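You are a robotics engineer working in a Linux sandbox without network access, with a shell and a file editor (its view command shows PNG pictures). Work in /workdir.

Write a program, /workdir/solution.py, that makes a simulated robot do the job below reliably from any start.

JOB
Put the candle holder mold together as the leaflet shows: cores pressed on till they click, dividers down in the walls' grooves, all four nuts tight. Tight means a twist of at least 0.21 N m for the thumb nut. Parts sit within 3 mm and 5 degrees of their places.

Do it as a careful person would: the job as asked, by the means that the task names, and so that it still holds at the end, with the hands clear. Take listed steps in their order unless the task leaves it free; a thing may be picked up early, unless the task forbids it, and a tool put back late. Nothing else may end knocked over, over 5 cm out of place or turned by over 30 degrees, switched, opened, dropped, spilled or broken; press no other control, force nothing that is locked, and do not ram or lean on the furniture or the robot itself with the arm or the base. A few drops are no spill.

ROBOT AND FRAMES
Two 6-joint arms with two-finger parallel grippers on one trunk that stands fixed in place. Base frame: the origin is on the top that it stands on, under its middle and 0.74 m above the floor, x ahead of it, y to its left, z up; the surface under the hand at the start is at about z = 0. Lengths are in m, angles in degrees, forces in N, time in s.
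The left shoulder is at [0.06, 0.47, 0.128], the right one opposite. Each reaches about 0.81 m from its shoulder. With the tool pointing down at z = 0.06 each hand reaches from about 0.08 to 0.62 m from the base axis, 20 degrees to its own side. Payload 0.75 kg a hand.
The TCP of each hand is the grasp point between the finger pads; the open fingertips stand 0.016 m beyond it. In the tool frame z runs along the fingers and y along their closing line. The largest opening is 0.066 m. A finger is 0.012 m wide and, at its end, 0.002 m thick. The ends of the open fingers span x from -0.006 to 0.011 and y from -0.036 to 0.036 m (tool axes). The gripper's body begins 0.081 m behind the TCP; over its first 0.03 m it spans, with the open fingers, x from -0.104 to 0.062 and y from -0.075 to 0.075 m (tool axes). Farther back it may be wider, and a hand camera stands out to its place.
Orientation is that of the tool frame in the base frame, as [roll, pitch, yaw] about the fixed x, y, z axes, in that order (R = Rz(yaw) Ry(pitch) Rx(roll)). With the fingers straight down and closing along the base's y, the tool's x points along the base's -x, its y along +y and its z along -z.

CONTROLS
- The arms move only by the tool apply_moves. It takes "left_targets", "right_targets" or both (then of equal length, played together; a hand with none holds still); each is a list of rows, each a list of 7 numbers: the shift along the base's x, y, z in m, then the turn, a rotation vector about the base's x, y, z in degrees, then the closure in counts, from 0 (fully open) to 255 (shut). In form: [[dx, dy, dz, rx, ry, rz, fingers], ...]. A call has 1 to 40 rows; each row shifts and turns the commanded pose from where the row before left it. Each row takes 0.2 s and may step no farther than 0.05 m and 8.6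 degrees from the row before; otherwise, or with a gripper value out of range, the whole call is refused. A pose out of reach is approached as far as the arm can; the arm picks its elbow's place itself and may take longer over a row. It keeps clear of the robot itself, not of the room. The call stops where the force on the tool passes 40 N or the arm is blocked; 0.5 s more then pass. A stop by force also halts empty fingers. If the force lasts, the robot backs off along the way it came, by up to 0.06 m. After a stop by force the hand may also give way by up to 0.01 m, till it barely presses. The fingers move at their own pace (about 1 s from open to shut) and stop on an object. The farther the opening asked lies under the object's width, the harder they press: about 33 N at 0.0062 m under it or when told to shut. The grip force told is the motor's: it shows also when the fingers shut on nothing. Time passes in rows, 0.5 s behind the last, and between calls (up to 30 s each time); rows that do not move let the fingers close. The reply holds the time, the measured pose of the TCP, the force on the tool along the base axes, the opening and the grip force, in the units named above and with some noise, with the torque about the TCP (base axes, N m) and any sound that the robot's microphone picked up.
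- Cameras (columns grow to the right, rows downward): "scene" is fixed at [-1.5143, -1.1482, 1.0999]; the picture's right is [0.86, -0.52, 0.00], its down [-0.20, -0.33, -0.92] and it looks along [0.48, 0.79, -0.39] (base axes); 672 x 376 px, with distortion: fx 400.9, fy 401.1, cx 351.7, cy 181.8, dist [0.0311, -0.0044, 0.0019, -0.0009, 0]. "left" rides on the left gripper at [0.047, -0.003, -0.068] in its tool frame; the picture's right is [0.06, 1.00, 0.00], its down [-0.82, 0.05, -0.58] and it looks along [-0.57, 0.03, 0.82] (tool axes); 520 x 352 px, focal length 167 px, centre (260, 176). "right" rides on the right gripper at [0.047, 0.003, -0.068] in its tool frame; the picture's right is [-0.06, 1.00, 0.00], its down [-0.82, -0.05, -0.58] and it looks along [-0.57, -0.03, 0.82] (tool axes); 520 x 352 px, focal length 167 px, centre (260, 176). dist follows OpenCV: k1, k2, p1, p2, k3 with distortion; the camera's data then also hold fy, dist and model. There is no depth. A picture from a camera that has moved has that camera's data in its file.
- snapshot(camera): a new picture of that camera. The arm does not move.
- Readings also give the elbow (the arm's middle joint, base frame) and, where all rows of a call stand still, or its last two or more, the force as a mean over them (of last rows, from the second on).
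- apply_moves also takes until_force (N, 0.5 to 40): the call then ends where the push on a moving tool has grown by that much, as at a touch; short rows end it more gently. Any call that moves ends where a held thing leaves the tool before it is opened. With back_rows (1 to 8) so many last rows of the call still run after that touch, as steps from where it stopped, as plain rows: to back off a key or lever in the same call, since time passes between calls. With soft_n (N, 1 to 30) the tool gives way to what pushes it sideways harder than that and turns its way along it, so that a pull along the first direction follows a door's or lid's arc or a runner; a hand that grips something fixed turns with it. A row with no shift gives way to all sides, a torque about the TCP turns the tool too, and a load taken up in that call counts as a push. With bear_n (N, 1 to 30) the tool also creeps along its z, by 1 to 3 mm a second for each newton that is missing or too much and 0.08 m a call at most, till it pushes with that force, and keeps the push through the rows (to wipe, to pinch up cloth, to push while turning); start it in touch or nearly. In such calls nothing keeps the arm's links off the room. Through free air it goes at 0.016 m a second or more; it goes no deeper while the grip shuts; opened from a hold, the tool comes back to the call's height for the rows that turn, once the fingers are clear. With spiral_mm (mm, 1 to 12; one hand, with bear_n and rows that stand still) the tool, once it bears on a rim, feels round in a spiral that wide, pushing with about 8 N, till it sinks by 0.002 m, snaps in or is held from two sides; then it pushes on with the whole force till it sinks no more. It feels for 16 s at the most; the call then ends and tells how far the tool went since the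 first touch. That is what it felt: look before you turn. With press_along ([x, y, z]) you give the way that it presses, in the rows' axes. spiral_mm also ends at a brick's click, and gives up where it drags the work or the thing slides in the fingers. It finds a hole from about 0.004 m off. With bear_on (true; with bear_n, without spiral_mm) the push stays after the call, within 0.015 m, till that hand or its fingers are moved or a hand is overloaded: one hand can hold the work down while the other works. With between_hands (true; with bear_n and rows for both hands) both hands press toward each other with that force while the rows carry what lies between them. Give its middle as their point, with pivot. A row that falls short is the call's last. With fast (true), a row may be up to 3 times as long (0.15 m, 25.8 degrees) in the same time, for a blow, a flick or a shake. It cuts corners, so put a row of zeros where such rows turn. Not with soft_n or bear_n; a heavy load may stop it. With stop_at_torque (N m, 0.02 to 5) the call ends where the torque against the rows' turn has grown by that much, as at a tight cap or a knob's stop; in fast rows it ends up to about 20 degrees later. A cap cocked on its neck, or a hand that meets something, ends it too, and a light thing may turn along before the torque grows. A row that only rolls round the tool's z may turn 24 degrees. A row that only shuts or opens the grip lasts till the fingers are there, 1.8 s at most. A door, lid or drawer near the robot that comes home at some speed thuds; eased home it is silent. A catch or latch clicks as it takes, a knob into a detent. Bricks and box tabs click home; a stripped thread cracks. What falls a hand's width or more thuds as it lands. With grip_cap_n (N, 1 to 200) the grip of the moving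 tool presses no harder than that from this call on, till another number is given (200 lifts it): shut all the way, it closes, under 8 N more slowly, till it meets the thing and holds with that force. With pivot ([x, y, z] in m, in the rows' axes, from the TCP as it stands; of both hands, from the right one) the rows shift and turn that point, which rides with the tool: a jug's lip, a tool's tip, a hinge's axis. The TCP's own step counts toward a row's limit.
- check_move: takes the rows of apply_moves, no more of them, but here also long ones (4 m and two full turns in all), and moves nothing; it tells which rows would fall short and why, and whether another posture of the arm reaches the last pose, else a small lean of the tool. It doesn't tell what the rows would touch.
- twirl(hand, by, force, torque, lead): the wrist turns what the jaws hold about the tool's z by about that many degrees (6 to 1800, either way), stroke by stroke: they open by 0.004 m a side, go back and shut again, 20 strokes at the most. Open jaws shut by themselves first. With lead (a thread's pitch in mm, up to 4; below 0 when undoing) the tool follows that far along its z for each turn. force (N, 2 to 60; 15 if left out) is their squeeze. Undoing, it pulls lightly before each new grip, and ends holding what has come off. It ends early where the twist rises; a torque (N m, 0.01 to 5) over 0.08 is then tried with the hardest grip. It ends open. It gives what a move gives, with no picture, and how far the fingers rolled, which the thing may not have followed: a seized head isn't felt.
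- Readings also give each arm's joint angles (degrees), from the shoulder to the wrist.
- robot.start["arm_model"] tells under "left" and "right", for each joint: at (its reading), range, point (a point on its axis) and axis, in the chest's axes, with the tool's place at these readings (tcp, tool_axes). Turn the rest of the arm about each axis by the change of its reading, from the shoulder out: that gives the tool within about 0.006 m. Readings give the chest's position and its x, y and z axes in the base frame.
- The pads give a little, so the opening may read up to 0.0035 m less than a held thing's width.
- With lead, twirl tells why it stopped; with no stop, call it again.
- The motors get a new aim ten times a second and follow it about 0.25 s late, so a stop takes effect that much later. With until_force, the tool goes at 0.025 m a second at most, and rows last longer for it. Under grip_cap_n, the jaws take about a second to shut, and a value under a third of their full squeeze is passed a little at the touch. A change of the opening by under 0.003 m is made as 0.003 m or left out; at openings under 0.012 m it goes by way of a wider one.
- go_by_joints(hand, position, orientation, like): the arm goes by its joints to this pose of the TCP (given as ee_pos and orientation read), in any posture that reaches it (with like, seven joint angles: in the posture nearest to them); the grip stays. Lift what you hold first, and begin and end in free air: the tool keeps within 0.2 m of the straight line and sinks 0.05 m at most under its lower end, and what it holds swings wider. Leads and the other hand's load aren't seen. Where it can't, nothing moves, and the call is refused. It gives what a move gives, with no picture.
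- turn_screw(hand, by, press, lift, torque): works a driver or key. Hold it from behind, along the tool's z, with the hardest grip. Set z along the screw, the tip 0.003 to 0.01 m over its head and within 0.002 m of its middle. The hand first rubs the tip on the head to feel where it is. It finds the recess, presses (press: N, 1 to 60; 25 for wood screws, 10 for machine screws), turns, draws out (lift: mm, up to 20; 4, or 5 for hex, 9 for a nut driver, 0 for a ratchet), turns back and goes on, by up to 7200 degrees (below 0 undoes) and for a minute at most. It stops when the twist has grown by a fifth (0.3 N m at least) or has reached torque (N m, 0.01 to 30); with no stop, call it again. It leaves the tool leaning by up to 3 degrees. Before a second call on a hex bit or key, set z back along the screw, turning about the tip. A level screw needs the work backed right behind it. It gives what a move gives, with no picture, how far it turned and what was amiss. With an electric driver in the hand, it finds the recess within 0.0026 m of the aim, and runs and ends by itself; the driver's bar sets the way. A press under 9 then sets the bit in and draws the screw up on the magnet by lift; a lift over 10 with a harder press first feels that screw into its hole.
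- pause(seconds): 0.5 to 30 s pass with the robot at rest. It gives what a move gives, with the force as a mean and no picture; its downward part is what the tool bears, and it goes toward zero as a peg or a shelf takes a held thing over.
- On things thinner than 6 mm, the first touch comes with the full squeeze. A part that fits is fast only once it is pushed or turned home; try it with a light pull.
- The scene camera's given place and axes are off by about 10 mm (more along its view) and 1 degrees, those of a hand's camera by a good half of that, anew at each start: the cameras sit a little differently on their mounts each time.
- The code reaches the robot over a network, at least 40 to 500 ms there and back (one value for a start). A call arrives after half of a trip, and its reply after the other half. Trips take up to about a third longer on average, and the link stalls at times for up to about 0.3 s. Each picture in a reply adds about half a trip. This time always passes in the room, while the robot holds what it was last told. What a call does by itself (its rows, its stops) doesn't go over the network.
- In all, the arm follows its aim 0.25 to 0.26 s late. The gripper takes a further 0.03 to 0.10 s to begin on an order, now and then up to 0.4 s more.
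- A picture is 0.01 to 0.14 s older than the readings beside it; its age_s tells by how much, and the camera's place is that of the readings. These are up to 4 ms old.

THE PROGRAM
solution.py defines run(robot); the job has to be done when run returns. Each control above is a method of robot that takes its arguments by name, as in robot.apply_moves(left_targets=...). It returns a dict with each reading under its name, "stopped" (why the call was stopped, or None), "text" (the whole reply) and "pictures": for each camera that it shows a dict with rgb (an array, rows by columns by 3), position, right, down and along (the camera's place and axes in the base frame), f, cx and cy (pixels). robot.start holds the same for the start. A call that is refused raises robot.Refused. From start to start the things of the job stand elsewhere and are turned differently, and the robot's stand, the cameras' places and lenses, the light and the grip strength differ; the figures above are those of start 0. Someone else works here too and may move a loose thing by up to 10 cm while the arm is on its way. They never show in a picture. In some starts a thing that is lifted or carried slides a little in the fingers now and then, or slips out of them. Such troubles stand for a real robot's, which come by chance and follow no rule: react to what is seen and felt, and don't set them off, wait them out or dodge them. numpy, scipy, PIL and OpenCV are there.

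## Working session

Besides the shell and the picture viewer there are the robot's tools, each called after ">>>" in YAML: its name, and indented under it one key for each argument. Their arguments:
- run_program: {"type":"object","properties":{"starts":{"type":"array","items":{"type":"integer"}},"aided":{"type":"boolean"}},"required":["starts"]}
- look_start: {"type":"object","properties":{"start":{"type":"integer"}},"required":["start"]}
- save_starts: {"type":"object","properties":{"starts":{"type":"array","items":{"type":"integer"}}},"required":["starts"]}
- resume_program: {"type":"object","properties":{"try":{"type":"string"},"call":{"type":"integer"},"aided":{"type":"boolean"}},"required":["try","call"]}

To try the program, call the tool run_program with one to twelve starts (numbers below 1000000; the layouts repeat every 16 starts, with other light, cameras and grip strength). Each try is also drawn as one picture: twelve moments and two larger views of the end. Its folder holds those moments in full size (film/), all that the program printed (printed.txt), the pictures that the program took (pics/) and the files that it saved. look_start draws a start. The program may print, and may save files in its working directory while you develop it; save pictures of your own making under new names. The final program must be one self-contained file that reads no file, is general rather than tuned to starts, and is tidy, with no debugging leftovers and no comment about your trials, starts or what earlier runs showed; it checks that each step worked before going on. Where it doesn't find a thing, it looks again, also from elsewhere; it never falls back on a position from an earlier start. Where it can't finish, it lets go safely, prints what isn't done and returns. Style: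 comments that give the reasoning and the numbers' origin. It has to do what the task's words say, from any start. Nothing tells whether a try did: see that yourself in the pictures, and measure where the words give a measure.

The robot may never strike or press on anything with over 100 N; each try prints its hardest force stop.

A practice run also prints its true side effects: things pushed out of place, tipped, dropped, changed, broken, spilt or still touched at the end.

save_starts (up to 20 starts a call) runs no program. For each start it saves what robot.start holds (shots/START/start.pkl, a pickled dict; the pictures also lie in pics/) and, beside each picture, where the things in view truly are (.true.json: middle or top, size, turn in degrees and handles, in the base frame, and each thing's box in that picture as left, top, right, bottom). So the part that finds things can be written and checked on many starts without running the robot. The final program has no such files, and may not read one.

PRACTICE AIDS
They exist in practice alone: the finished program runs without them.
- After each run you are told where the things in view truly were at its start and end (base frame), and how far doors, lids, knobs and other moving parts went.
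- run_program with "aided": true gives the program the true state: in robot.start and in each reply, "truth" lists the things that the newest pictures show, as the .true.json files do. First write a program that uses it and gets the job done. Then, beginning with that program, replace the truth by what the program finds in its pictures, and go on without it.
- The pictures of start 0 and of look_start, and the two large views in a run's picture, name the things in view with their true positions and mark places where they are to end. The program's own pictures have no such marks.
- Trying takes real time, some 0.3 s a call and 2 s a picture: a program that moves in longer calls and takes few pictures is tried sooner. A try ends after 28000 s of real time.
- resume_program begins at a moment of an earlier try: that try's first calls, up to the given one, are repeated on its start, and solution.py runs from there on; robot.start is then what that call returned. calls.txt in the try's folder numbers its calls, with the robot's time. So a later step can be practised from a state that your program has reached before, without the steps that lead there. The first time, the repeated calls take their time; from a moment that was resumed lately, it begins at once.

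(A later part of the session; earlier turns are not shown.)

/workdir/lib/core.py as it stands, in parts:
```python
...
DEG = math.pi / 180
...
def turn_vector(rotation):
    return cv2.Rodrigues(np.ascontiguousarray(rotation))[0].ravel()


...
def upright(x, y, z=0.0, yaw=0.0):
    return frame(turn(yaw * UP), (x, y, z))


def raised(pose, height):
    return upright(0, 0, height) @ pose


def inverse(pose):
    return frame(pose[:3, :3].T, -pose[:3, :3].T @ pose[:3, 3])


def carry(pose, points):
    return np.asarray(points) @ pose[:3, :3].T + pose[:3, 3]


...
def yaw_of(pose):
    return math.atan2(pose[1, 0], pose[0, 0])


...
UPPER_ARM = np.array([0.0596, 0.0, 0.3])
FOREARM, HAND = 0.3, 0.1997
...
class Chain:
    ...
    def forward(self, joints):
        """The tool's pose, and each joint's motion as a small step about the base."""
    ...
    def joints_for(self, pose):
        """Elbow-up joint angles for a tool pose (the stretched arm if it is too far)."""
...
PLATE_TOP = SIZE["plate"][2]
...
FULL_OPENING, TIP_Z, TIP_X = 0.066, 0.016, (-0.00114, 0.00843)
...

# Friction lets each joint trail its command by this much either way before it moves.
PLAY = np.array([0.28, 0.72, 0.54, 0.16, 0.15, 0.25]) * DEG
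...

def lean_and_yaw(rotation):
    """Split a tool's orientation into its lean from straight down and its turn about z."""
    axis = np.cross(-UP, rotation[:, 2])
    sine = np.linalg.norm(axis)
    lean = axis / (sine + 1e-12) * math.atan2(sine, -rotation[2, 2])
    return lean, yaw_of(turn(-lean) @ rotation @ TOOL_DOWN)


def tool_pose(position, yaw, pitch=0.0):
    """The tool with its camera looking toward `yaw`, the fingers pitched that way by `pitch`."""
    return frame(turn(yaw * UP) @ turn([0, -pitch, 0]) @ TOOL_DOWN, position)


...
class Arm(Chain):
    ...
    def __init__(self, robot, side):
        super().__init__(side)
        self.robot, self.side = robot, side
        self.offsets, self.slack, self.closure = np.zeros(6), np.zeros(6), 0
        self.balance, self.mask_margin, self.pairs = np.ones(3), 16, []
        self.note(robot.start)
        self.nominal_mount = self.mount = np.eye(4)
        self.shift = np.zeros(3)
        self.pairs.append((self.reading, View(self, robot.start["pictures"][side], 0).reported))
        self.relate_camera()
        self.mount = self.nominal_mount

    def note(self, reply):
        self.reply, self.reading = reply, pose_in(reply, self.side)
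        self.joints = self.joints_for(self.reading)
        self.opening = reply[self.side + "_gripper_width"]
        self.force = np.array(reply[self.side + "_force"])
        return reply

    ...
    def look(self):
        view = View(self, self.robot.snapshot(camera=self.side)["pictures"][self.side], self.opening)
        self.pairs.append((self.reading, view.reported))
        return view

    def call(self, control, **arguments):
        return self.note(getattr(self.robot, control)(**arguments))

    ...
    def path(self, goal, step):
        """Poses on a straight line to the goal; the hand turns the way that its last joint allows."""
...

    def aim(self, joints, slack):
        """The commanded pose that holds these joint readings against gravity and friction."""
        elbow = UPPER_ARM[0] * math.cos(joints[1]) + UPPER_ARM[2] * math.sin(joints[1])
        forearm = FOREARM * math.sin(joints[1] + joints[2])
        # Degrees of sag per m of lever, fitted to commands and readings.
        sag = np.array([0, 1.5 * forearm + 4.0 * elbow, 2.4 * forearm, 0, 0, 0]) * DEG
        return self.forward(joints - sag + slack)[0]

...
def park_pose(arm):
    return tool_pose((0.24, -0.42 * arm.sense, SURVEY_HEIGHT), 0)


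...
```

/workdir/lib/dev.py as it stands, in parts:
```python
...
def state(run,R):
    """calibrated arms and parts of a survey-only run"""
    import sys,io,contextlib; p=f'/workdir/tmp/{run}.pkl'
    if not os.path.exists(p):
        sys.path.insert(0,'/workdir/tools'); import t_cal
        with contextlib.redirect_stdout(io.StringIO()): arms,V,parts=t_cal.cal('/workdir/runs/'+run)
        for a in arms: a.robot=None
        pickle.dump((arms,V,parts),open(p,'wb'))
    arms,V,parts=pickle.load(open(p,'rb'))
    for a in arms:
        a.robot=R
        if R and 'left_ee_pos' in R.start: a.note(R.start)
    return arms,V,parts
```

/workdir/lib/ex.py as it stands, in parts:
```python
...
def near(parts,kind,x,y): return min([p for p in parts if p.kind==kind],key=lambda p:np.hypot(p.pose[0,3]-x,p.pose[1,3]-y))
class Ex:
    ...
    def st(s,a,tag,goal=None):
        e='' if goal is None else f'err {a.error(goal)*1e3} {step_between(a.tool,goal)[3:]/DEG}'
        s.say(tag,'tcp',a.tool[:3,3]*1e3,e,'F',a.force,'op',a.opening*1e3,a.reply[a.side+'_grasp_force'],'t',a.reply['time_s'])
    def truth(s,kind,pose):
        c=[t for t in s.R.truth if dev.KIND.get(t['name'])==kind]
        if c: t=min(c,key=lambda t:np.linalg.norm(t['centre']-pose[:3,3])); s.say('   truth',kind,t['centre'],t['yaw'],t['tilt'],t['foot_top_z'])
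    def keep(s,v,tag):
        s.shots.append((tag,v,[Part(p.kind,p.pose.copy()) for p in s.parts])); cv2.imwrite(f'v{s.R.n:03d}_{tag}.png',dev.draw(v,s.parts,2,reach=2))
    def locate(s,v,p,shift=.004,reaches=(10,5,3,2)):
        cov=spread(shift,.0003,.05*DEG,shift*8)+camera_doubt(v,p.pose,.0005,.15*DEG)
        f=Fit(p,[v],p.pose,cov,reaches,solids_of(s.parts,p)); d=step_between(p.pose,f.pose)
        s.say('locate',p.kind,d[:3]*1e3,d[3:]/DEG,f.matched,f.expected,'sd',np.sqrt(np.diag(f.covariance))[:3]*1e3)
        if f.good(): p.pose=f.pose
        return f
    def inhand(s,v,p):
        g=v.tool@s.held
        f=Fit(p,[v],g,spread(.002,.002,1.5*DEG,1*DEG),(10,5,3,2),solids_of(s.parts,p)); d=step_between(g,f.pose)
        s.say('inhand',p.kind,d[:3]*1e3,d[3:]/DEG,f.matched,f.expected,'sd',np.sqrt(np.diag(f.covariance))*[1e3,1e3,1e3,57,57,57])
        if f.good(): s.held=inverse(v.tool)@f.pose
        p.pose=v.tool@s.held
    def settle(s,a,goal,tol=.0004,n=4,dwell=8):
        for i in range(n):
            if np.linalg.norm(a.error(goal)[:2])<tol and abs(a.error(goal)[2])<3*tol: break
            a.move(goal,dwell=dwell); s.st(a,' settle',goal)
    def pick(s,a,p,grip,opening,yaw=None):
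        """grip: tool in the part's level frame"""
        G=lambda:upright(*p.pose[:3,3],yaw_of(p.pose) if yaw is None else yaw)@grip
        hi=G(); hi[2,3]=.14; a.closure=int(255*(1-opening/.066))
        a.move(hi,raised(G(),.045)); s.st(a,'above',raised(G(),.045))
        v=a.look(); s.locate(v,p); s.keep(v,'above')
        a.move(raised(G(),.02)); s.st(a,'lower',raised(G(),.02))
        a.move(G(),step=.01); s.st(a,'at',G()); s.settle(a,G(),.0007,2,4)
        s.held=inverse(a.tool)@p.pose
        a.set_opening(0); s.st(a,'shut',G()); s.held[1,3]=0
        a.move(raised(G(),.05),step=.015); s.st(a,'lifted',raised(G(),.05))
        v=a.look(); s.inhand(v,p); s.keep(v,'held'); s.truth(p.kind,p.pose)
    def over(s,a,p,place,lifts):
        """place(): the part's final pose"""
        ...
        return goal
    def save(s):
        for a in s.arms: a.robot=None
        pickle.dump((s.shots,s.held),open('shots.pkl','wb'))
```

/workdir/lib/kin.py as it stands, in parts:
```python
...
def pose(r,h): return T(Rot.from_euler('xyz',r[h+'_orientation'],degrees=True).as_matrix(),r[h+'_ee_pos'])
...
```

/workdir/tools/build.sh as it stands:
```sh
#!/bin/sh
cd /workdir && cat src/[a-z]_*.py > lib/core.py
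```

View /workdir/start0/pics/000_scene.png

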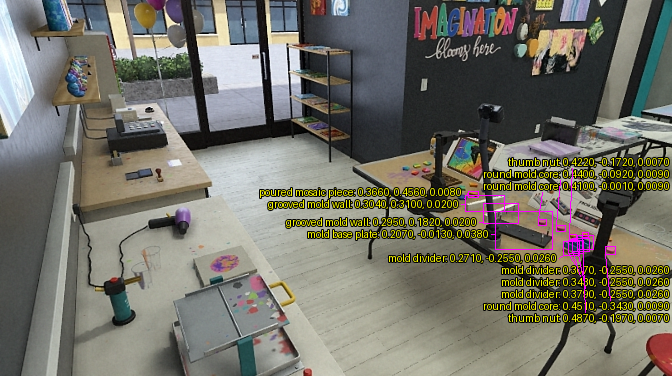

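```bash
cd /workdir && ls runs runs/010_start8 runs/011* && cat runs/010_start8/log.txt | head -80 && cat tools/idplot.py tools/stiff.py tools/jt.py tools/overview.py
```

```text
runs:
002_start1
003_start5
004_start0
004_start1
004_start12
005_start12
006_start12
008_start13
008_start8
009_start8
010_start8
011_start12
011_start8

runs/010_start8:
calls.txt
film
film.png
log.pkl
log.txt
pics
printed.txt
shots.pkl
solution.py
v002_above.png
v009_held.png
v012_over.png
v014_over.png
v027_pressed.png
v030_done.png
v032_above.png
v039_held.png
v042_over.png
v044_over.png
v050_pressed.png
v053_done.png
v056_above.png
v061_held.png
v064_over.png
v066_over.png
v077_pressed.png
v080_done.png

runs/011_start12:
calls.txt
film
film.png
id.pkl
log.pkl
log.txt
pics
printed.txt
solution.py

runs/011_start8:
calls.txt
film
film.png
id.pkl
log.pkl
log.txt
pics
printed.txt
solution.py
[1] above tcp [379.31  48.75  65.7 ] err [-0.14  0.12 -0.7 ] [ 0.04 -0.12  0.02] F [-0.3  0.4 -0.4] op 66.0 0.1 t 93.0
[2] locate core [0.26 0.42 0.05] [-0.02 -0.03 -0.  ] 48 55 sd [0.09 0.09 0.23]
[3] lower tcp [379.15  48.67  41.05] err [ 0.31  0.6  -1.  ] [-0.13 -0.01  0.07] F [ 0.8 -1.8  0.4] op 66.0 0.0 t 94.6
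[4] at tcp [377.96  50.59  19.26] err [ 1.49 -1.32  0.79] [-0.09 -0.2  -0.1 ] F [-0.9  1.2  0.2] op 66.0 0.0 t 96.6
[5]  settle tcp [379.59  48.2   21.18] err [-0.13  1.08 -1.13] [-0.19  0.19  0.09] F [-0.9  2.3 -0.3] op 66.0 0.1 t 98.3
[6]  settle tcp [379.17  50.11  18.73] err [ 0.29 -0.84  1.31] [ 0.11 -0.01  0.  ] F [-2.5  2.5 -0.2] op 66.0 0.1 t 100.1
[7] shut tcp [379.38  48.8   20.17] err [ 0.07  0.47 -0.12] [-0.09  0.09  0.09] F [-1.9  1.3 -1.1] op 38.9 33.1 t 101.8
[8] lifted tcp [379.3   48.75  68.9 ] err [0.16 0.52 1.15] [ 0.04 -0.02  0.01] F [ 0.6 -1.7  0.1] op 38.9 32.8 t 104.0
[9] inhand core [ 0.02  0.15 -2.76] [-0.48 -0.77 -0.02] 27 40 sd [0.13 0.12 0.16 0.55 0.69 0.99]
[9]    truth core [0.379, 0.052, 0.058] -79.0 0 [0.049, 0.067]
[11] over 0.05 tcp [191.4  134.72  83.8 ] err [-0.18  1.25  2.63] [-0.07 -0.44  0.39] F [ 0.5 -1.  -0.7] op 38.9 32.3 t 110.0
[12] inhand core [-0.08 -0.02  0.1 ] [ 0.19 -0.52 -0.  ] 37 40 sd [0.11 0.12 0.16 0.4  0.35 0.99]
[12] locate plate [0.13 0.31 0.18] [-0.06 -0.02  0.03] 60 63 sd [0.08 0.06 0.15]
[12]    truth core [0.191, 0.137, 0.074] -79.0 1 [0.064, 0.083]
[13] over 0.016 tcp [190.4  136.87  52.58] err [ 0.73 -0.71 -0.06] [0.1  0.01 0.1 ] F [ 1.  -0.2 -1.2] op 38.9 32.7 t 112.2
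[14] inhand core [-0.05 -0.08 -0.  ] [-0.34  0.33  0.  ] 38 40 sd [0.11 0.12 0.16 0.37 0.33 0.99]
[14] locate plate [ 0.11 -0.2   0.08] [-0.07 -0.04  0.07] 63 66 sd [0.08 0.07 0.11]
[14]    truth core [0.189, 0.139, 0.042] -79.0 1 [0.033, 0.052]
[15]  settle tcp [191.02 135.74  50.04] err [ 0.11  0.47 -0.38] [-0.04  0.19 -0.04] F [-0.4 -0.6 -1.2] op 38.9 32.8 t 115.0
[16]  settle tcp [190.78 136.42  50.54] err [ 0.35 -0.22 -0.88] [ 0.05 -0.11 -0.05] F [ 0.4  1.9 -0.6] op 38.9 32.9 t 117.6
[17]  settle tcp [190.79 136.62  49.54] err [ 0.34 -0.42  0.12] [ 0.06 -0.11  0.06] F [-0.9  2.  -0.6] op 38.9 32.5 t 120.1
[18]  settle tcp [190.94 135.02  50.46] err [ 0.19  1.18 -0.81] [-0.25  0.29  0.17] F [ 0.8 -0.1 -0.5] op 38.9 32.9 t 122.7
[19] down 0.008 tcp [191.91 132.75  50.28] err [ -0.78   3.46 -13.62] [-0.44  0.89  0.18] F [-0.1 -0.6  0.8] op 38.9 32.9 t 123.9
[20] down 0.004 tcp [192.57 131.77  48.39] err [ -1.44   4.44 -11.74] [-0.53  1.2   0.2 ] F [ 0.5 -0.8  2.3] op 38.9 32.8 t 125.0
[21] down 0 tcp [192.54 131.58  44.51] err [-1.41  4.63 -7.85] [-0.61  1.3   0.13] F [ 0.3 -0.8  6.5] op 38.9 32.9 t 126.2
[22] down -0.004 tcp [193.06 130.99  44.41] err [-1.92  5.22 -7.75] [-0.61  1.5   0.23] F [-1.3  2.7 12.3] op 38.9 32.4 t 127.4
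[23] down -0.008 tcp [194.14 129.72  43.42] err [-3.01  6.49 -6.76] [-0.8   2.11  0.26] F [ 0.6  2.3 13.3] op 38.9 32.8 t 128.6
[24] down -0.012 tcp [194.81 128.05  41.43] err [-3.68  8.16 -4.78] [-0.89  2.51  0.27] F [-1.2  1.5 17.2] op 38.9 33.2 t 129.7
[25] down -0.016 tcp [195.69 126.27  40.75] err [-4.55  9.94 -4.09] [-1.08  3.01  0.29] F [ 0.2  3.3 21.7] op 38.9 33.0 t 130.9
[26] down -0.02 tcp [196.35 124.98  39.97] err [-5.22 11.22 -3.31] [-1.28  3.42  0.3 ] F [-1.1  2.7 22.2] op 38.9 33.2 t 132.1
[27] inhand core [-3.28  2.29  1.71] [-1.12  0.14 -0.01] 22 40 sd [0.38 0.39 0.49 0.97 0.77 0.99]
[27]    truth core [0.195, 0.126, 0.031] -82.0 17 [0.015, 0.048]
[28] open tcp [190.79 124.91  32.78] err [ 0.35 11.31  3.88] [-1.16  2.91 -0.55] F [-1.4 -2.5 14.9] op 55.4 0.1 t 133.3
[29] up tcp [190.67 134.51  80.46]  F [ 0.   0.4 -0.1] op 55.9 0.0 t 135.1
[30] locate plate [-0.01 -0.09 -0.12] [-0.14  0.03 -0.04] 84 89 sd [0.07 0.06 0.11]
[30] locate core [ 3.76 -9.9   0.35] [-0.03 -0.04  0.  ] 23 55 sd [0.14 0.12 0.48]
[30]    truth core [0.195, 0.126, 0.031] -82.0 17 [0.016, 0.047]
[30]    truth plate [0.19, 0.069, 0.038] -90.0 0 [0.0, 0.075]
[31] above tcp [378.39 -15.81  66.07] err [-1.91 -2.4  -1.07] [ 0.18 -0.31  0.31] F [-2.1  2.8 -1.3] op 65.9 0.0 t 139.5
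[32] locate core [-0.07 -0.45  0.05] [-0.05 -0.   -0.  ] 48 54 sd [0.08 0.1  0.24]
[33] lower tcp [375.6  -20.62  43.02] err [ 1.05  2.   -2.97] [-0.12  0.4  -0.07] F [-1.9  4.4 -0.9] op 65.9 0.1 t 141.0
[34] at tcp [375.83 -17.86  18.2 ] err [ 0.82 -0.76  1.85] [-0.01 -0.2   0.07] F [-2.3  3.9  0. ] op 65.9 0.0 t 143.0
[35]  settle tcp [377.35 -19.95  20.71] err [-0.7   1.33 -0.66] [-0.01  0.2   0.05] F [-0.4  0.5  0.1] op 65.9 0.1 t 144.8
[36]  settle tcp [376.03 -17.87  15.7 ] err [ 0.61 -0.76  4.34] [-0.01 -0.3   0.08] F [ 0.1  1.6 -1. ] op 65.9 0.1 t 146.8
[37] shut tcp [376.74 -18.76  18.91] err [-0.09  0.13  1.14] [-0.01  0.    0.07] F [-0.2  1.2 -0.9] op 38.699999999999996 33.0 t 148.4
[38] lifted tcp [375.71 -19.11  66.74] err [0.94 0.48 3.31] [-0.21 -0.2  -0.01] F [-1.3  0.7  0. ] op 38.699999999999996 32.7 t 151.4
[39] inhand core [ 0.24 -0.89 -1.56] [-0.59 -0.44 -0.  ] 29 40 sd [0.11 0.13 0.15 0.37 1.18 0.99]
[39]    truth core [0.376, -0.016, 0.06] -74.0 0 [0.051, 0.069]
[41] over 0.05 tcp [191.39  68.79  82.68] err [-1.11 -0.56 -0.33] [ 0.18 -0.07  0.43] F [-0.6  0.1 -1. ] op 38.699999999999996 32.5 t 157.4
[42] inhand core [ 0.05 -0.11 -0.14] [-0.4  -0.49  0.  ] 34 40 sd [0.1  0.13 0.14 0.3  0.43 0.99]
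[42] locate plate [ 0.05  0.05 -0.34] [ 0.   -0.01  0.01] 57 60 sd [0.26 0.05 0.13]
[42]    truth core [0.191, 0.07, 0.077] -74.0 1 [0.067, 0.086]
[43] over 0.016 tcp [189.86  68.3   47.46] err [0.46 0.02 0.69] [-0.21 -0.04  0.17] F [ 0.5 -0.5 -0.4] op 38.699999999999996 32.8 t 159.6
[44] inhand core [ 0.01 -0.03 -0.08] [-0.06  0.01 -0.  ] 37 40 sd [0.1  0.13 0.15 0.27 0.41 0.99]
[44] locate plate [-0.8   0.12 -0.08] [-0.   -0.03 -0.04] 54 56 sd [0.62 0.06 0.1 ]
[44]    truth core [0.19, 0.07, 0.041] -73.0 1 [0.032, 0.051]
[45]  settle tcp [191.28  66.72  45.94] err [-1.09  0.78 -0.79] [-0.05  0.14 -0.16] F [ 0.4  0.2 -0.7] op 38.699999999999996 33.1 t 162.4
[46]  settle tcp [190.06  68.52  44.83] err [ 0.13 -1.02  0.32] [ 0.06 -0.06 -0.16] F [ 0.2 -1.4 -0.6] op 38.699999999999996 33.2 t 165.0
[47]  settle tcp [190.45  67.62  45.94] err [-0.26 -0.12 -0.79] [ 0.05 -0.06 -0.17] F [-0.1  0.4 -0.8] op 38.699999999999996 32.5 t 167.6
[48] touch tcp [190.35  67.62  37.56] err [-0.16 -0.11 -5.41] [-0.02 -0.05 -0.12] F [ 0.5 -0.5  1.2] op 38.699999999999996 33.1 t 169.6
[49]    < apply_moves None ['the left tool went since the first touch: [-0.0003, 0.0086, -0.0003]']
[49] spiral tcp [190.16  76.37  32.94] err [ 0.03 -8.86 -0.79] [-1.35  1.13 -2.52] F [-7.9 -1.9 12.2] op 38.699999999999996 32.8 t 186.9
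[50] inhand core [-0.    0.04  0.39] [-1.14 -0.24  0.  ] 37 40 sd [0.11 0.13 0.15 0.28 0.43 0.99]
[50]    truth core [0.19, 0.077, 0.027] -76.0 2 [0.017, 0.037]
[51] open tcp [191.55  76.54  32.95] err [-1.12 -9.35 -1.2 ] [-1.36  2.17 -0.09] F [-5.7 -2.  10.5] op 54.800000000000004 0.1 t 188.5
[52] up tcp [208.79  87.74  81.33]  F [ 0.9 -2.3  0.8] op 55.7 0.1 t 190.3
[53] locate plate [-0.04 -0.94  0.12] [-0.01  0.02  0.07] 68 76 sd [4.04 0.06 0.09]
[53] locate core [10.4   4.52 -0.2 ] [ 0.01 -0.03  0.01] 26 55 sd [0.12 0.21 0.36]
[53]    truth core [0.195, 0.082, 0.032] -84.0 20 [0.014, 0.05]
[53]    truth plate [0.191, 0.078, 0.038] -90.0 0 [0.0, 0.075]
[55] above tcp [ 145.05 -170.55   64.47] err [ 0.29 -1.14  0.53] [-0.07 -0.07  0.17] F [-0.7  1.  -2. ] op 66.0 0.1 t 199.2
[56] locate core [-0.66 -0.64  0.61] [ 0.07 -0.05 -0.  ] 46 57 sd [0.1  0.09 0.26]
[57] lower tcp [ 145.44 -172.96   42.33] err [-0.47  0.44 -1.72] [-0.01 -0.06 -0.18] F [-0.1 -0.8 -0.6] op 66.0 0.1 t 201.0
[58] at tcp [ 144.38 -172.48   19.1 ] err [ 0.58 -0.04  1.51] [ 0.05 -0.05  0.06] F [ 0.  -0.1 -0.9] op 66.0 0.0 t 203.0
[59] shut tcp [ 145.48 -172.7    19.19] err [-0.52  0.18  1.42] [-0.16  0.04  0.06] F [ 0.9 -0.2  0.8] op 38.3 33.3 t 204.7
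[60] lifted tcp [ 145.85 -169.11   73.63] err [-0.88 -3.41 -3.02] [ 0.07  0.74 -0.21] F [ 0.7  0.3 -0.9] op 38.3 33.3 t 206.9
[61] inhand core [ 0.28  0.16 -1.72] [-0.01 -0.45  0.01] 28 40 sd [0.14 0.13 0.18 0.85 1.04 0.99]
[61]    truth core [0.146, -0.17, 0.064] 143.0 1 [0.054, 0.073]
[63] over 0.05 tcp [192.94   0.85  82.16] err [-1.45 -0.66  2.83] [-0.18 -0.01  0.1 ] F [ 0.1  0.6 -0.7] op 38.3 32.5 t 212.6
[64] inhand core [ 0.04 -0.1  -0.13] [-0.07 -0.16  0.  ] 26 40 sd [0.13 0.13 0.19 0.91 0.75 0.99]
import sys,pickle,cv2,numpy as np
ims=[]
for run in sys.argv[1:]:
    out=pickle.load(open(run+'/id.pkl','rb'))
    for h in('left','right'):
        row=[]
        for j in(0,1,2,4):
            t=np.array([o[0] for o in out]); c=np.degrees([o[2][h][0][j] for o in out]); m=np.degrees([o[2][h][1][j] for o in out]); sg=-1 if j==2 else 1
            im=np.full((400,520,3),255,np.uint8); k=(200 if j in(0,4) else 100)*sg; sag=np.mean(m[-10:]-c[-10:]); c0=(c.max()+c.min())/2
            for y in range(0,400,50): cv2.line(im,(0,y),(520,y),(220,220,220))
            X=np.int32((t-t[0])/(t[-1]-t[0])*510+5)
            cv2.polylines(im,[np.c_[X,np.int32(200-k*(c-c0))]],False,(255,0,0)); cv2.polylines(im,[np.c_[X,np.int32(200-k*(m-sag-c0))]],False,(0,0,255))
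            cv2.putText(im,f'{run[-2:]} {h} J{j+1} sag {sag:.2f} T{t[-1]-t[0]:.0f}',(5,390),0,.6,(0,0,0)); row.append(im)
        ims.append(np.hstack(row))
cv2.imwrite('/workdir/tmp/a.png',np.vstack(ims))
import sys; sys.path.insert(0,'/workdir/lib')
from core import *
import dev,pickle
L=dev.load('runs/010_start8'); h='left'; ch=Chain(h); cmd=None; D=[]
for i,(n,kw,r) in enumerate(L[:27]):
    if 'left_ee_pos' not in r: continue
    q=ch.joints_for(pose_in(r,h))
    if i>=17:
        if cmd is None: cmd=Arm.aim(ch,q,np.zeros(6))
        else:
            for row in kw[h+'_targets']: cmd=frame(turn(np.radians(row[3:6]))@cmd[:3,:3],cmd[:3,3]+row[:3])
        T,S=ch.forward(q); F=np.array(r[h+'_force']); M=np.array(r[h+'_ft_torque'])+np.cross(T[:3,3],F)
        tau=S.T@np.r_[F,M]; e=(ch.joints_for(cmd)-ch.joints_for(Arm.aim(ch,q,np.zeros(6))))
        print(i,e/DEG,tau,F); D.append((e,tau))
E,Tq=np.array(D).transpose(1,0,2)
for j in range(6): print(j,np.polyfit(E[:,j],Tq[:,j],1))
for run in('011_start8','011_start12'):
    out=pickle.load(open(f'runs/{run}/id.pkl','rb'))
    for h in('left','right'):
        t=np.array([o[0] for o in out]); c=np.array([o[2][h][0] for o in out])/DEG; m=np.array([o[2][h][1] for o in out])/DEG; sag=(m-c)[-10:].mean(0)
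        i=np.array([k for k in range(2,len(t)) if out[k][1]==[0] and out[k-1][1]==[0]]); e=(c+sag-m)[i-1]; v=(m[i]-m[i-1])/(t[i]-t[i-1])[:,None]
        print(run,h,'tau',(e*e).sum(0)/(e*v).sum(0),'band',np.percentile(abs(c+sag-m),95,axis=0))
import sys; sys.path.insert(0,'/workdir/lib')
from core import *
import dev
run,h,a,b=sys.argv[1],sys.argv[2],int(sys.argv[3]),int(sys.argv[4])
L=dev.load(run); ch=Chain(h); last=None; cmd=None
for i,(n,kw,r) in enumerate(L):
    if 'left_ee_pos' not in r: continue
    q=ch.joints_for(pose_in(r,h))
    if a<=i<=b and h+'_targets' in kw:
        if cmd is None: cmd=Arm.aim(ch,last,np.zeros(6))
        P=[cmd]
        for row in kw[h+'_targets']: cmd=frame(turn(np.radians(row[3:6]))@cmd[:3,:3],cmd[:3,3]+row[:3]); P.append(cmd)
        sag=ch.joints_for(Arm.aim(ch,q,np.zeros(6)))-q
        pk=ch.joints_for(P[-2])-sag; en=ch.joints_for(P[-1])-sag
        print(f'{i:3d} {len(P)-1:2d} moved',(q-last)/DEG,'peak-q',(pk-q)/DEG,'end-q',(en-q)/DEG)
    last=q
import pickle, json, numpy as np, cv2
for cam in ('right','left'):
    ims=[]
    for s in range(16):
        d=pickle.load(open(f'shots/{s}/start.pkl','rb'))
        im=d['pictures'][cam]['rgb'][:,:,::-1].copy()
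        cv2.putText(im,str(s),(5,340),0,1,(0,255,255),2)
        ims.append(im)
    print(set(i.shape for i in ims))
    cv2.imwrite(f'tmp/all_{cam}.png',np.vstack([np.hstack(ims[i*4:i*4+4]) for i in range(4)]))
from scipy.spatial.transform import Rotation as R
for s in range(16):
    d=pickle.load(open(f'shots/{s}/start.pkl','rb'))
    print('==',s,d['left_ee_pos'],d['right_ee_pos'],d['left_gripper_width'],d['chest position'])
    for cam in ('left','right'):
        p=d['pictures'][cam]; Rm=R.from_euler('xyz',d[cam+'_orientation'],degrees=True).as_matrix()
        print('  ',cam,np.round(Rm.T@(p['position']-d[cam+'_ee_pos']),4),np.round(Rm.T@p['right'],3),np.round(Rm.T@p['along'],3),p['f'],p['cx'],p['cy'],p.get('dist'))
    p=d['pictures']['scene']; print('  scene',p['position'],p['f'],p['rgb'].shape)
    th={}
    for cam in ('scene','left','right'):
        for t in json.load(open(f'shots/{s}/pics/000_{cam}.true.json'))['things']:
            th[(t['name'],tuple(t['centre']))]=t
    for t in th.values(): print('     ',t['name'],t['centre'],t['size'],t['yaw'])
```

```bash
cd /workdir && python3 tools/idplot.py runs/011_start8 runs/011_start12 && python3 tools/stiff.py
```

```text
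17 [0. 0. 0. 0. 0. 0.] [-0.01  0.36  0.92  0.07  0.41  0.04] [-0.9  2.  -0.6]
18 [ 0.01  0.12  0.05 -0.18  0.31  0.  ] [-0.27  0.19  0.03 -0.16 -0.03  0.02] [ 0.8 -0.1 -0.5]
19 [ 0.02  0.46  0.42 -0.19  0.23  0.01] [ 0.09 -0.29 -0.35  0.04 -0.06  0.02] [-0.1 -0.6  0.8]
20 [ 0.05  0.67  0.59 -0.19  0.16  0.05] [-0.08 -0.88 -0.88 -0.04 -0.15  0.02] [ 0.5 -0.8  2.3]
21 [ 0.06  0.74  0.53 -0.27  0.29  0.2 ] [-0.03 -2.35 -1.84 -0.   -0.08  0.04] [ 0.3 -0.8  6.5]
22 [ 0.06  1.14  0.83 -0.21 -0.23  0.08] [ 0.03 -4.06 -1.8  -0.04  0.76  0.04] [-1.3  2.7 12.3]
23 [ 0.14  1.57  0.89 -0.21 -0.09  0.16] [-0.54 -4.54 -2.46 -0.26  0.52  0.02] [ 0.6  2.3 13.3]
24 [ 0.11  1.75  1.1  -0.17 -0.06  0.12] [ 0.21 -6.08 -3.55  0.02  0.38 -0.01] [-1.2  1.5 17.2]
25 [ 0.15  2.11  1.33 -0.22 -0.11  0.19] [-0.56 -7.62 -4.23 -0.29  0.61  0.04] [ 0.2  3.3 21.7]
26 [ 0.2   2.5   1.49 -0.31 -0.22  0.31] [-0.07 -7.82 -4.38 -0.08  0.58  0.06] [-1.1  2.7 22.2]
0 [-79.48  -0.01]
1 [-209.73    0.74]
2 [-201.88    0.69]
3 [32.56  0.04]
4 [-89.83   0.33]
5 [5.03 0.02]
011_start8 left tau [  66.11   60.84   25.3  1951.57   17.44  -70.73] band [0.31 0.72 0.57 0.3  0.38 0.48]
011_start8 right tau [-537.6    25.24   12.66   54.49 -141.59   83.24] band [0.32 0.75 0.54 0.35 0.39 0.34]
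011_start12 left tau [   23.63    27.02    10.24 -1413.27    13.78    16.19] band [0.35 0.85 0.68 0.39 0.3  0.33]
011_start12 right tau [  34.85   51.93   12.93 1544.29   20.59   48.26] band [0.34 0.75 0.67 0.28 0.28 0.48]
```

View /workdir/tmp/a.png

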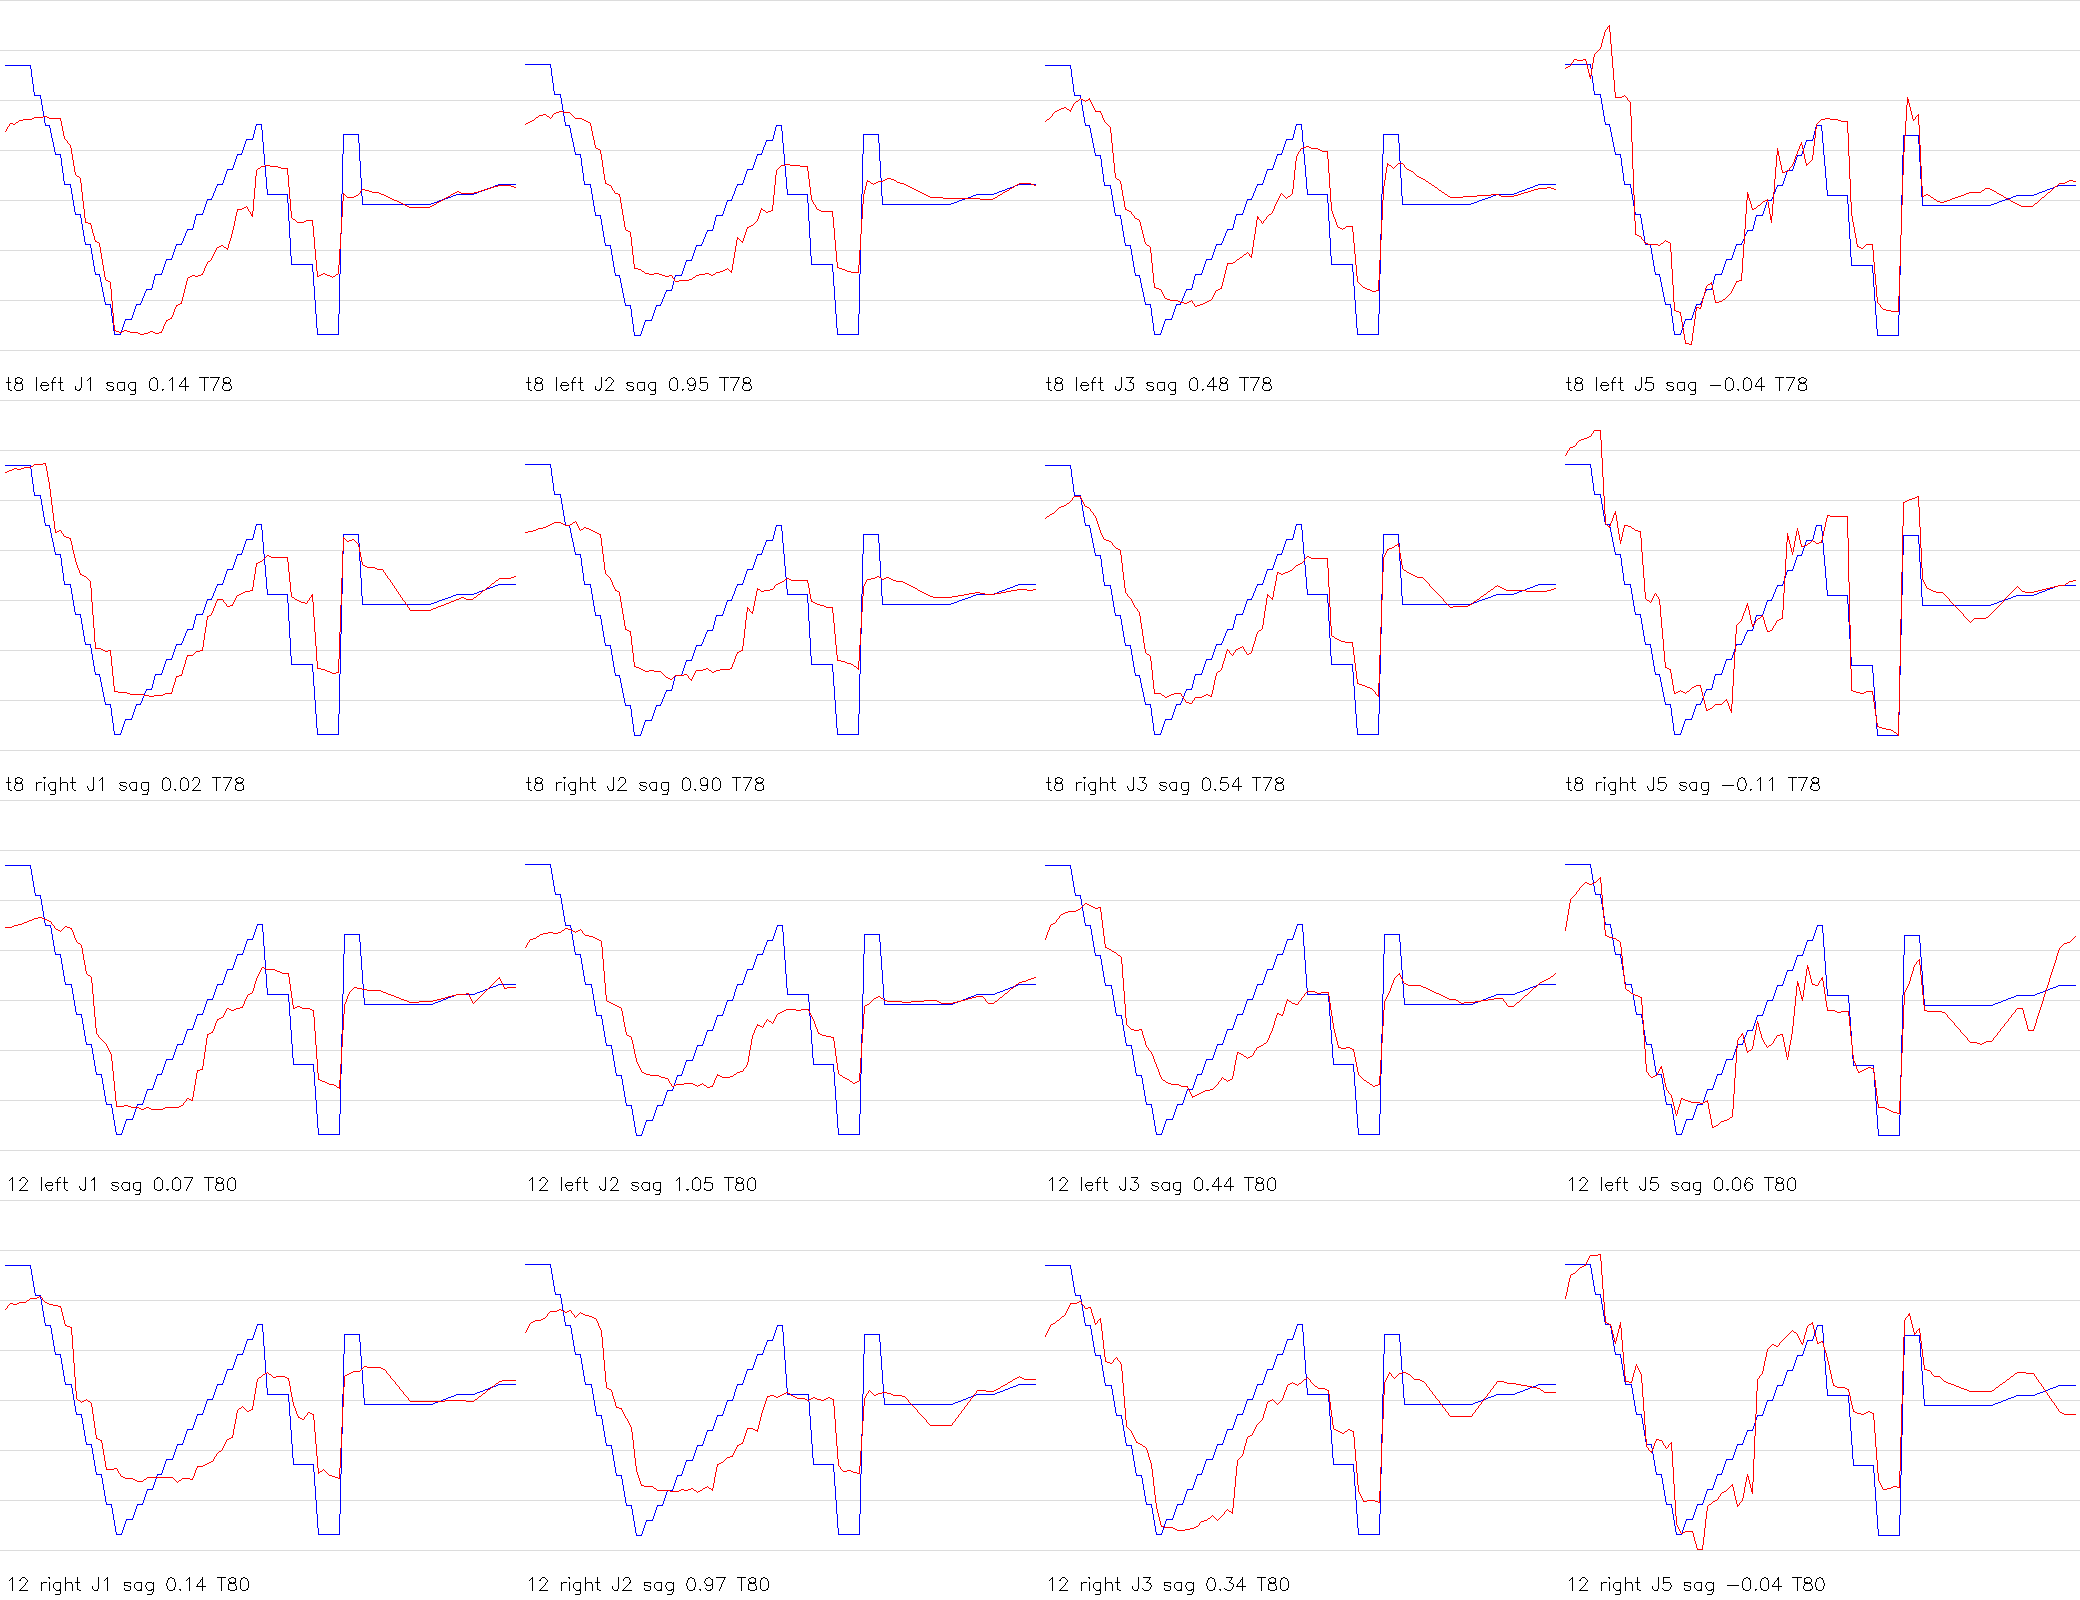

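```bash
cd /workdir && python3 - <<'E'
import re
s=open('src/d_arm.py').read()
head=s[:s.index('# Friction lets each')]
mid=s[s.index('def lean_and_yaw'):s.index('    def aim(self')]
consts='''# Each joint is a spring with friction, as step tests of the joints show: it stays put while
# it lies within HOLD of where the spring wants it, and trails by DRAG while it moves.
HOLD = np.array([0.35, 0.80, 0.60, 0.30, 0.35, 0.40]) * DEG
DRAG = np.array([0.22, 0.55, 0.37, 0.08, 0.08, 0.15]) * DEG
STIFFNESS = np.array([200.0, 200.0, 200.0, 40.0, 40.0, 40.0])   # N m / rad
CREEP_TIME = np.array([40.0, 35.0, 15.0])   # s; held by friction, the big joints still creep
ROW_TIME = 0.2
# The longest distance from shoulder to wrist is 0.606 m; sag and friction need the rest.
WRIST_REACH = 0.594


'''
mid=mid.replace("self.offsets, self.slack, self.closure = np.zeros(6), np.zeros(6), 0","self.offsets, self.closure = np.zeros(6), 0")
mid=mid.replace("""        self.note(robot.start)
""","""        self.note(robot.start)
        self.rest = self.joints   # the readings at which the joints' springs would be slack
""")
tail='''    def aim(self, rest):
        """The commanded pose under which gravity lets the arm hang at these joint readings."""
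        elbow = UPPER_ARM[0] * math.cos(rest[1]) + UPPER_ARM[2] * math.sin(rest[1])
        forearm = FOREARM * math.sin(rest[1] + rest[2])
        # Degrees of sag per m of lever, fitted to commands and readings.
        sag = np.array([0, 1.5 * forearm + 4.0 * elbow, 2.4 * forearm, 0, 0, 0]) * DEG
        return self.forward(rest - sag)[0]

    def drive(self, rests, **options):
        """Play one row for each of these rest points."""
        for first in range(0, len(rests), 40):
            batch = rests[first:first + 40]
            aims = [self.aim(rest) for rest in [self.rest, *batch]]
            rows = [np.r_[b[:3, 3] - a[:3, 3], turn_vector(b[:3, :3] @ a[:3, :3].T) / DEG].tolist()
                    + [self.closure] for a, b in zip(aims, aims[1:])]
            self.call("apply_moves", **{self.side + "_targets": rows}, **options)
            self.rest = batch[-1]
            if self.reply["stopped"]:
                self.rest = self.joints
                break
        return self.reply

    def track(self, goals, step):
        """Joint readings along straight lines through the goals."""
        start = self.joints
        track = [start]
        for goal in goals:
            track += [self.joints_for(pose) - self.offsets for pose in self.path(goal, step)]
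            self.joints = track[-1]
        self.joints = start
        return track

    def move(self, *goals, step=0.03, dwell=2, **options):
        """Go through free air to the goals in turn, leading each joint by its drag.

        The lead is taken back at the end, so that the arm does not creep on."""
        track = self.track(goals, step)
        rests, lead = [], np.zeros(6)
        for before, joints in zip(track, track[1:]):
            lead = np.clip(lead + 4 * (joints - before), -DRAG, DRAG)
            rests.append(joints + lead)
        self.drive(rests + [rests[-1]] * dwell + [track[-1]], **options)
        # In free air no joint can be farther off than friction holds it.
        self.rest = self.joints + np.clip(self.rest - self.joints, -HOLD, HOLD)
        return self.reply

    def error(self, goal, point=(0, 0, 0)):
        """How far a point of the tool is from where it would be at the goal pose."""
        return carry(goal, point) - carry(self.tool, point)

    def jacobian(self, point):
        """How a point of the tool moves with each joint."""
        tool, motions = self.forward(self.joints + self.offsets)
        return motions[:3] + np.cross(motions[3:].T, carry(tool, point)).T

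    def ease(self, goal, point, tolerance, rounds=10, log=None):
        """Bring a point of the tool the last millimetre to its goal.

        Joints that break loose jump by 1 to 3 mm, so the big ones are kept within their
        friction and left to creep.  How fast they do shows how far their springs truly pull."""
        bias = np.zeros(3)
        for _ in range(rounds):
            error = self.error(goal, point)
            if np.all(np.abs(error) < tolerance):
                break
            inverse_jacobian = np.linalg.inv(self.jacobian(point)[:, :3])
            wanted, most = inverse_jacobian @ error, 0.65 * HOLD[:3]
            seconds = np.clip(np.max(np.abs(wanted) * CREEP_TIME / most), 3, 7)
            pull = np.clip(wanted * CREEP_TIME / seconds, -most, most)
            rest = np.r_[self.joints[:3] + pull + bias + pull * seconds / CREEP_TIME / 2, self.rest[3:]]
            self.drive([rest] * round((seconds - 0.7) / ROW_TIME))
            crept = inverse_jacobian @ (error - self.error(goal, point))
            bias += np.clip(0.5 * (pull - crept * CREEP_TIME / seconds), -0.3 * most, 0.3 * most)
            if log: log('   ease', self.error(goal, point) * 1e3, seconds, 'pull', pull / DEG, 'got', crept * CREEP_TIME / seconds / DEG, 'bias', bias / DEG)
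        return np.all(np.abs(self.error(goal, point)) < tolerance)

    def push(self, force, point, rows=3, dwell=2):
        """Let the joints' springs put a force (base axes) on a point of the tool where it is."""
        rest = self.joints + self.jacobian(point).T @ force / STIFFNESS
        return self.drive(list(np.linspace(self.rest, rest, rows + 1)[1:]) + [rest] * dwell)

    def set_opening(self, opening, **options):
        self.closure = int(round(255 * (1 - np.clip(opening / FULL_OPENING, 0, 1))))
        return self.drive([self.rest], **options)
'''
open('src/d_arm.py','w').write(head+consts+mid+tail)
E
tools/build.sh; cat >> lib/dev.py <<'E'
E
python3 - <<'E'
s=open('/workdir/lib/dev.py').read()
s=s.replace("if R and 'left_ee_pos' in R.start: a.note(R.start)","if R and 'left_ee_pos' in R.start: a.note(R.start); a.rest=a.joints")
open('/workdir/lib/dev.py','w').write(s)
E
cat runs/010_start8/solution.py; python3 - <<'E'
import sys; sys.path.insert(0,'/workdir/lib')
from core import *
import dev
for run in ('008_start8','008_start13'):
    arms,V,parts=dev.state(run,None)
    for p in parts: print(p.kind,p.pose[:3,3]*1e3,round(yaw_of(p.pose)/DEG,1))
E
```

```text
import sys; sys.path.insert(0,'/workdir/lib')
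from ex import *
def run(robot):
    E=Ex(robot,'008_start8')
    for a,xy,pin,yaw,mode in ((E.L,(.378,.052),.069,-50,0),(E.L,(.376,-.015),0,-50,1),(E.Rt,(.145,-.174),-.069,70,2)):
        p=near(E.parts,'core',*xy); yaw*=DEG
        E.pick(a,p,tool_pose((0.002,0,.020),0),.066,yaw)
        sg=np.sign(E.plate.pose[1,0]); rel=yaw-yaw_of(E.plate.pose)
        place=lambda:E.plate.pose@upright(pin*sg,0,PLATE_TOP,yaw_of(inverse(E.plate.pose)@upright(0,0,0,yaw_of(p.pose))))
        goal=E.over(a,p,place,(.05,.016))
        g=goal(.013); E.settle(a,g)
        if mode==2: g=upright(.003,0,0)@g; E.settle(a,g)
        if mode==0:
            for h in (.008,.004,0,-.004,-.008,-.012,-.016,-.02):
                a.send([np.eye(4),upright(0,0,-.004)]+[upright(0,0,-.004)]*2); E.st(a,f'down {h}',goal(0))
        else:
            a.move(raised(g,-.008),step=.003,relax=False,until_force=6); E.st(a,'touch',goal(0))
            a.send([np.eye(4)]*6,bear_n=20,spiral_mm=4); E.st(a,'spiral',goal(0))
        a.slack[:]=0
        v=a.look(); E.inhand(v,p); E.keep(v,'pressed'); E.truth('core',p.pose)
        a.set_opening(.056); E.st(a,'open',goal(0))
        a.move(raised(a.tool,.06)); E.st(a,'up')
        v=a.look(); p.pose=place(); E.locate(v,E.plate); E.locate(v,p); E.keep(v,'done'); E.truth('core',p.pose); E.truth('plate',p.pose)
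        if mode==1: a.move(raised(a.tool,.05),park_pose(a))
    a.move(raised(a.tool,.05),park_pose(a))
    E.save()
plate [190.22  68.25   0.  ] 90.0
wall [458.91 235.41   0.  ] -0.5
wall [251.25 314.8    0.  ] -165.7
core [375.2  -16.68   0.  ] 29.9
core [377.88  50.4    0.  ] -4.4
core [ 144.66 -173.57    0.  ] 21.3
nut [ 399.58 -172.97    0.  ] -4.0
nut [ 359.01 -117.9     0.  ] 3.9
nut [ 382.83 -254.71    0.  ] 1.2
nut [ 323.07 -297.42    0.  ] 0.8
divider [ 328.09 -206.56    6.  ] 89.8
divider [ 256.   -206.15    6.  ] 89.7
divider [ 292.03 -206.32    6.  ] 89.8
divider [ 219.97 -205.92    6.  ] 89.8
plate [229.53 -39.22   0.  ] 43.9
wall [283.87 155.7    0.  ] 0.3
wall [292.76 277.49   0.  ] -170.4
core [ 487.95 -128.45    0.  ] -22.9
core [419.15 363.44   0.  ] -19.7
core [470.71  23.1    0.  ] -26.2
nut [ 250.57 -394.12    0.  ] -15.6
nut [ 427.44 -266.35    0.  ] -2.7
nut [ 495.5  -231.16    0.  ] -20.6
nut [ 507.53 -296.98    0.  ] -18.8
divider [ 307.52 -253.7     6.  ] 89.9
divider [ 343.7  -254.41    6.  ] 90.2
divider [ 271.42 -253.78    6.  ] 89.9
divider [ 379.33 -254.32    6.  ] 90.0
```

View /workdir/runs/010_start8/v014_over.png

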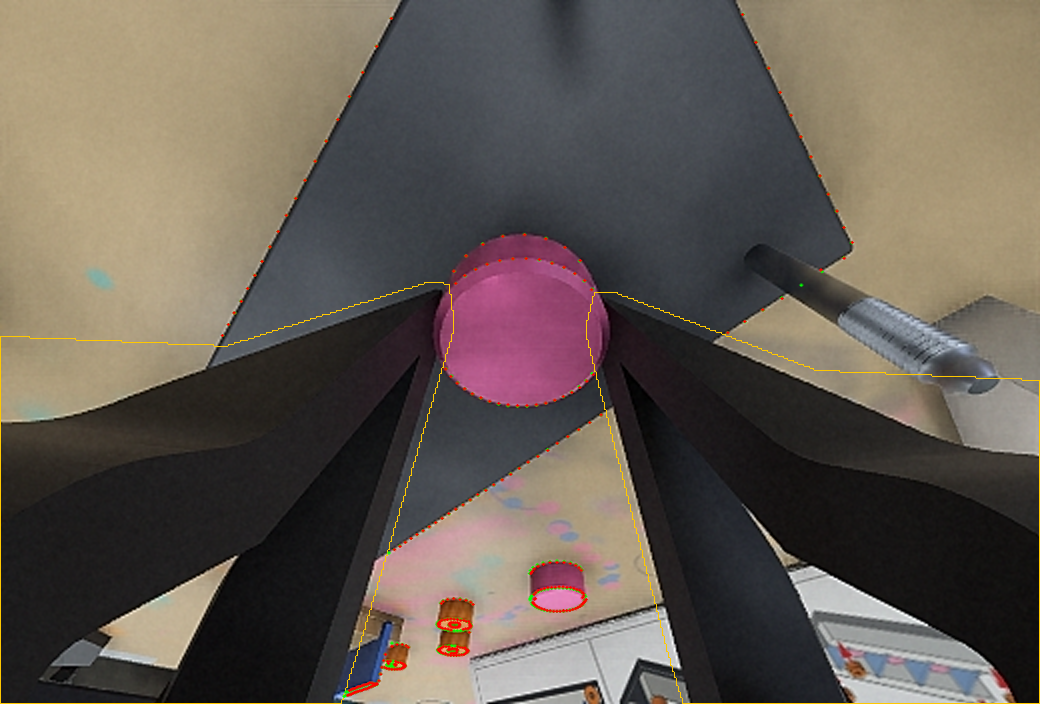

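```bash
cd /workdir && python3 - <<'E'
s=open('lib/ex.py').read()
s=s.replace("""            a.move(goal,dwell=dwell); s.st(a,' settle',goal)""","""            a.move(goal,dwell=dwell); s.st(a,' settle',goal)
    def fine(s,a,goal,point=(0,0,0),tol=(.0002,.0002,.0005)):
        if np.linalg.norm(a.error(goal,point))>.0025: a.move(goal); s.st(a,' again',goal)
        ok=a.ease(goal,point,np.array(tol),log=s.say); s.st(a,f' eased {ok}',goal)""")
s=s.replace("s.settle(a,G(),.0007,2,4)","s.fine(a,G(),tol=(.001,.001,.0015))")
s=s.replace("""    def save(s):
        for a in s.arms: a.robot=None
""","""    def save(s,tag=None):
        for a in s.arms: a.robot=None
        if tag: pickle.dump((s.arms,s.V,s.parts),open(f'/workdir/tmp/{tag}.pkl','wb'))
""")
open('lib/ex.py','w').write(s)
E
cat > solution.py <<'E'
import sys; sys.path.insert(0,'/workdir/lib')
from ex import *
def run(robot):
    E=Ex(robot,'008_start8')
    for a,xy,pin,yaw,offs in ((E.L,(.378,.052),.069,-50,(0,)),(E.L,(.376,-.015),0,-50,(2,1.3,.7,0)),(E.Rt,(.145,-.174),-.069,70,(-2.6,-1.7,-1,0))):
        p=near(E.parts,'core',*xy); yaw*=DEG
        E.pick(a,p,tool_pose((0.002,0,.020),0),.066,yaw)
        sg=np.sign(E.plate.pose[1,0])
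        place=lambda:E.plate.pose@upright(pin*sg,0,PLATE_TOP,yaw_of(inverse(E.plate.pose)@upright(0,0,0,yaw_of(p.pose))))
        goal=E.over(a,p,place,(.06,.018)); pt=E.held[:3,3]
        for off in offs:
            g=upright(off*1e-3,0,0)@goal(.0115); a.move(g,step=.004); E.st(a,f'hover {off}',g); E.fine(a,g,pt)
            z0=a.tool[2,3]
            for F in (6,9,9):
                a.push(np.array([0,0,-F]),pt); E.st(a,f'push {F}',goal(0))
            if a.tool[2,3]<z0-.005: break
            a.move(goal(.018))
        for F in (12,15,18,21,24,27,30):
            a.push(np.array([0,0,-F]),pt); E.st(a,f'push {F}',goal(0))
            if 'heard' in a.reply['text']: break
        a.push(np.zeros(3),pt); E.st(a,'unloaded',goal(0))
        v=a.look(); E.inhand(v,p); E.keep(v,'pressed'); E.truth('core',p.pose)
        a.set_opening(.056); E.st(a,'open',goal(0))
        a.move(raised(a.tool,.06)); E.st(a,'up')
        v=a.look(); p.pose=place(); E.locate(v,E.plate); E.locate(v,p); E.keep(v,'done'); E.truth('core',p.pose); E.truth('plate',p.pose)
        if pin==0: a.move(raised(a.tool,.05),park_pose(a))
    a.move(raised(a.tool,.05),park_pose(a))
    E.save('cores8')
E
```

```text
(no output)
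```

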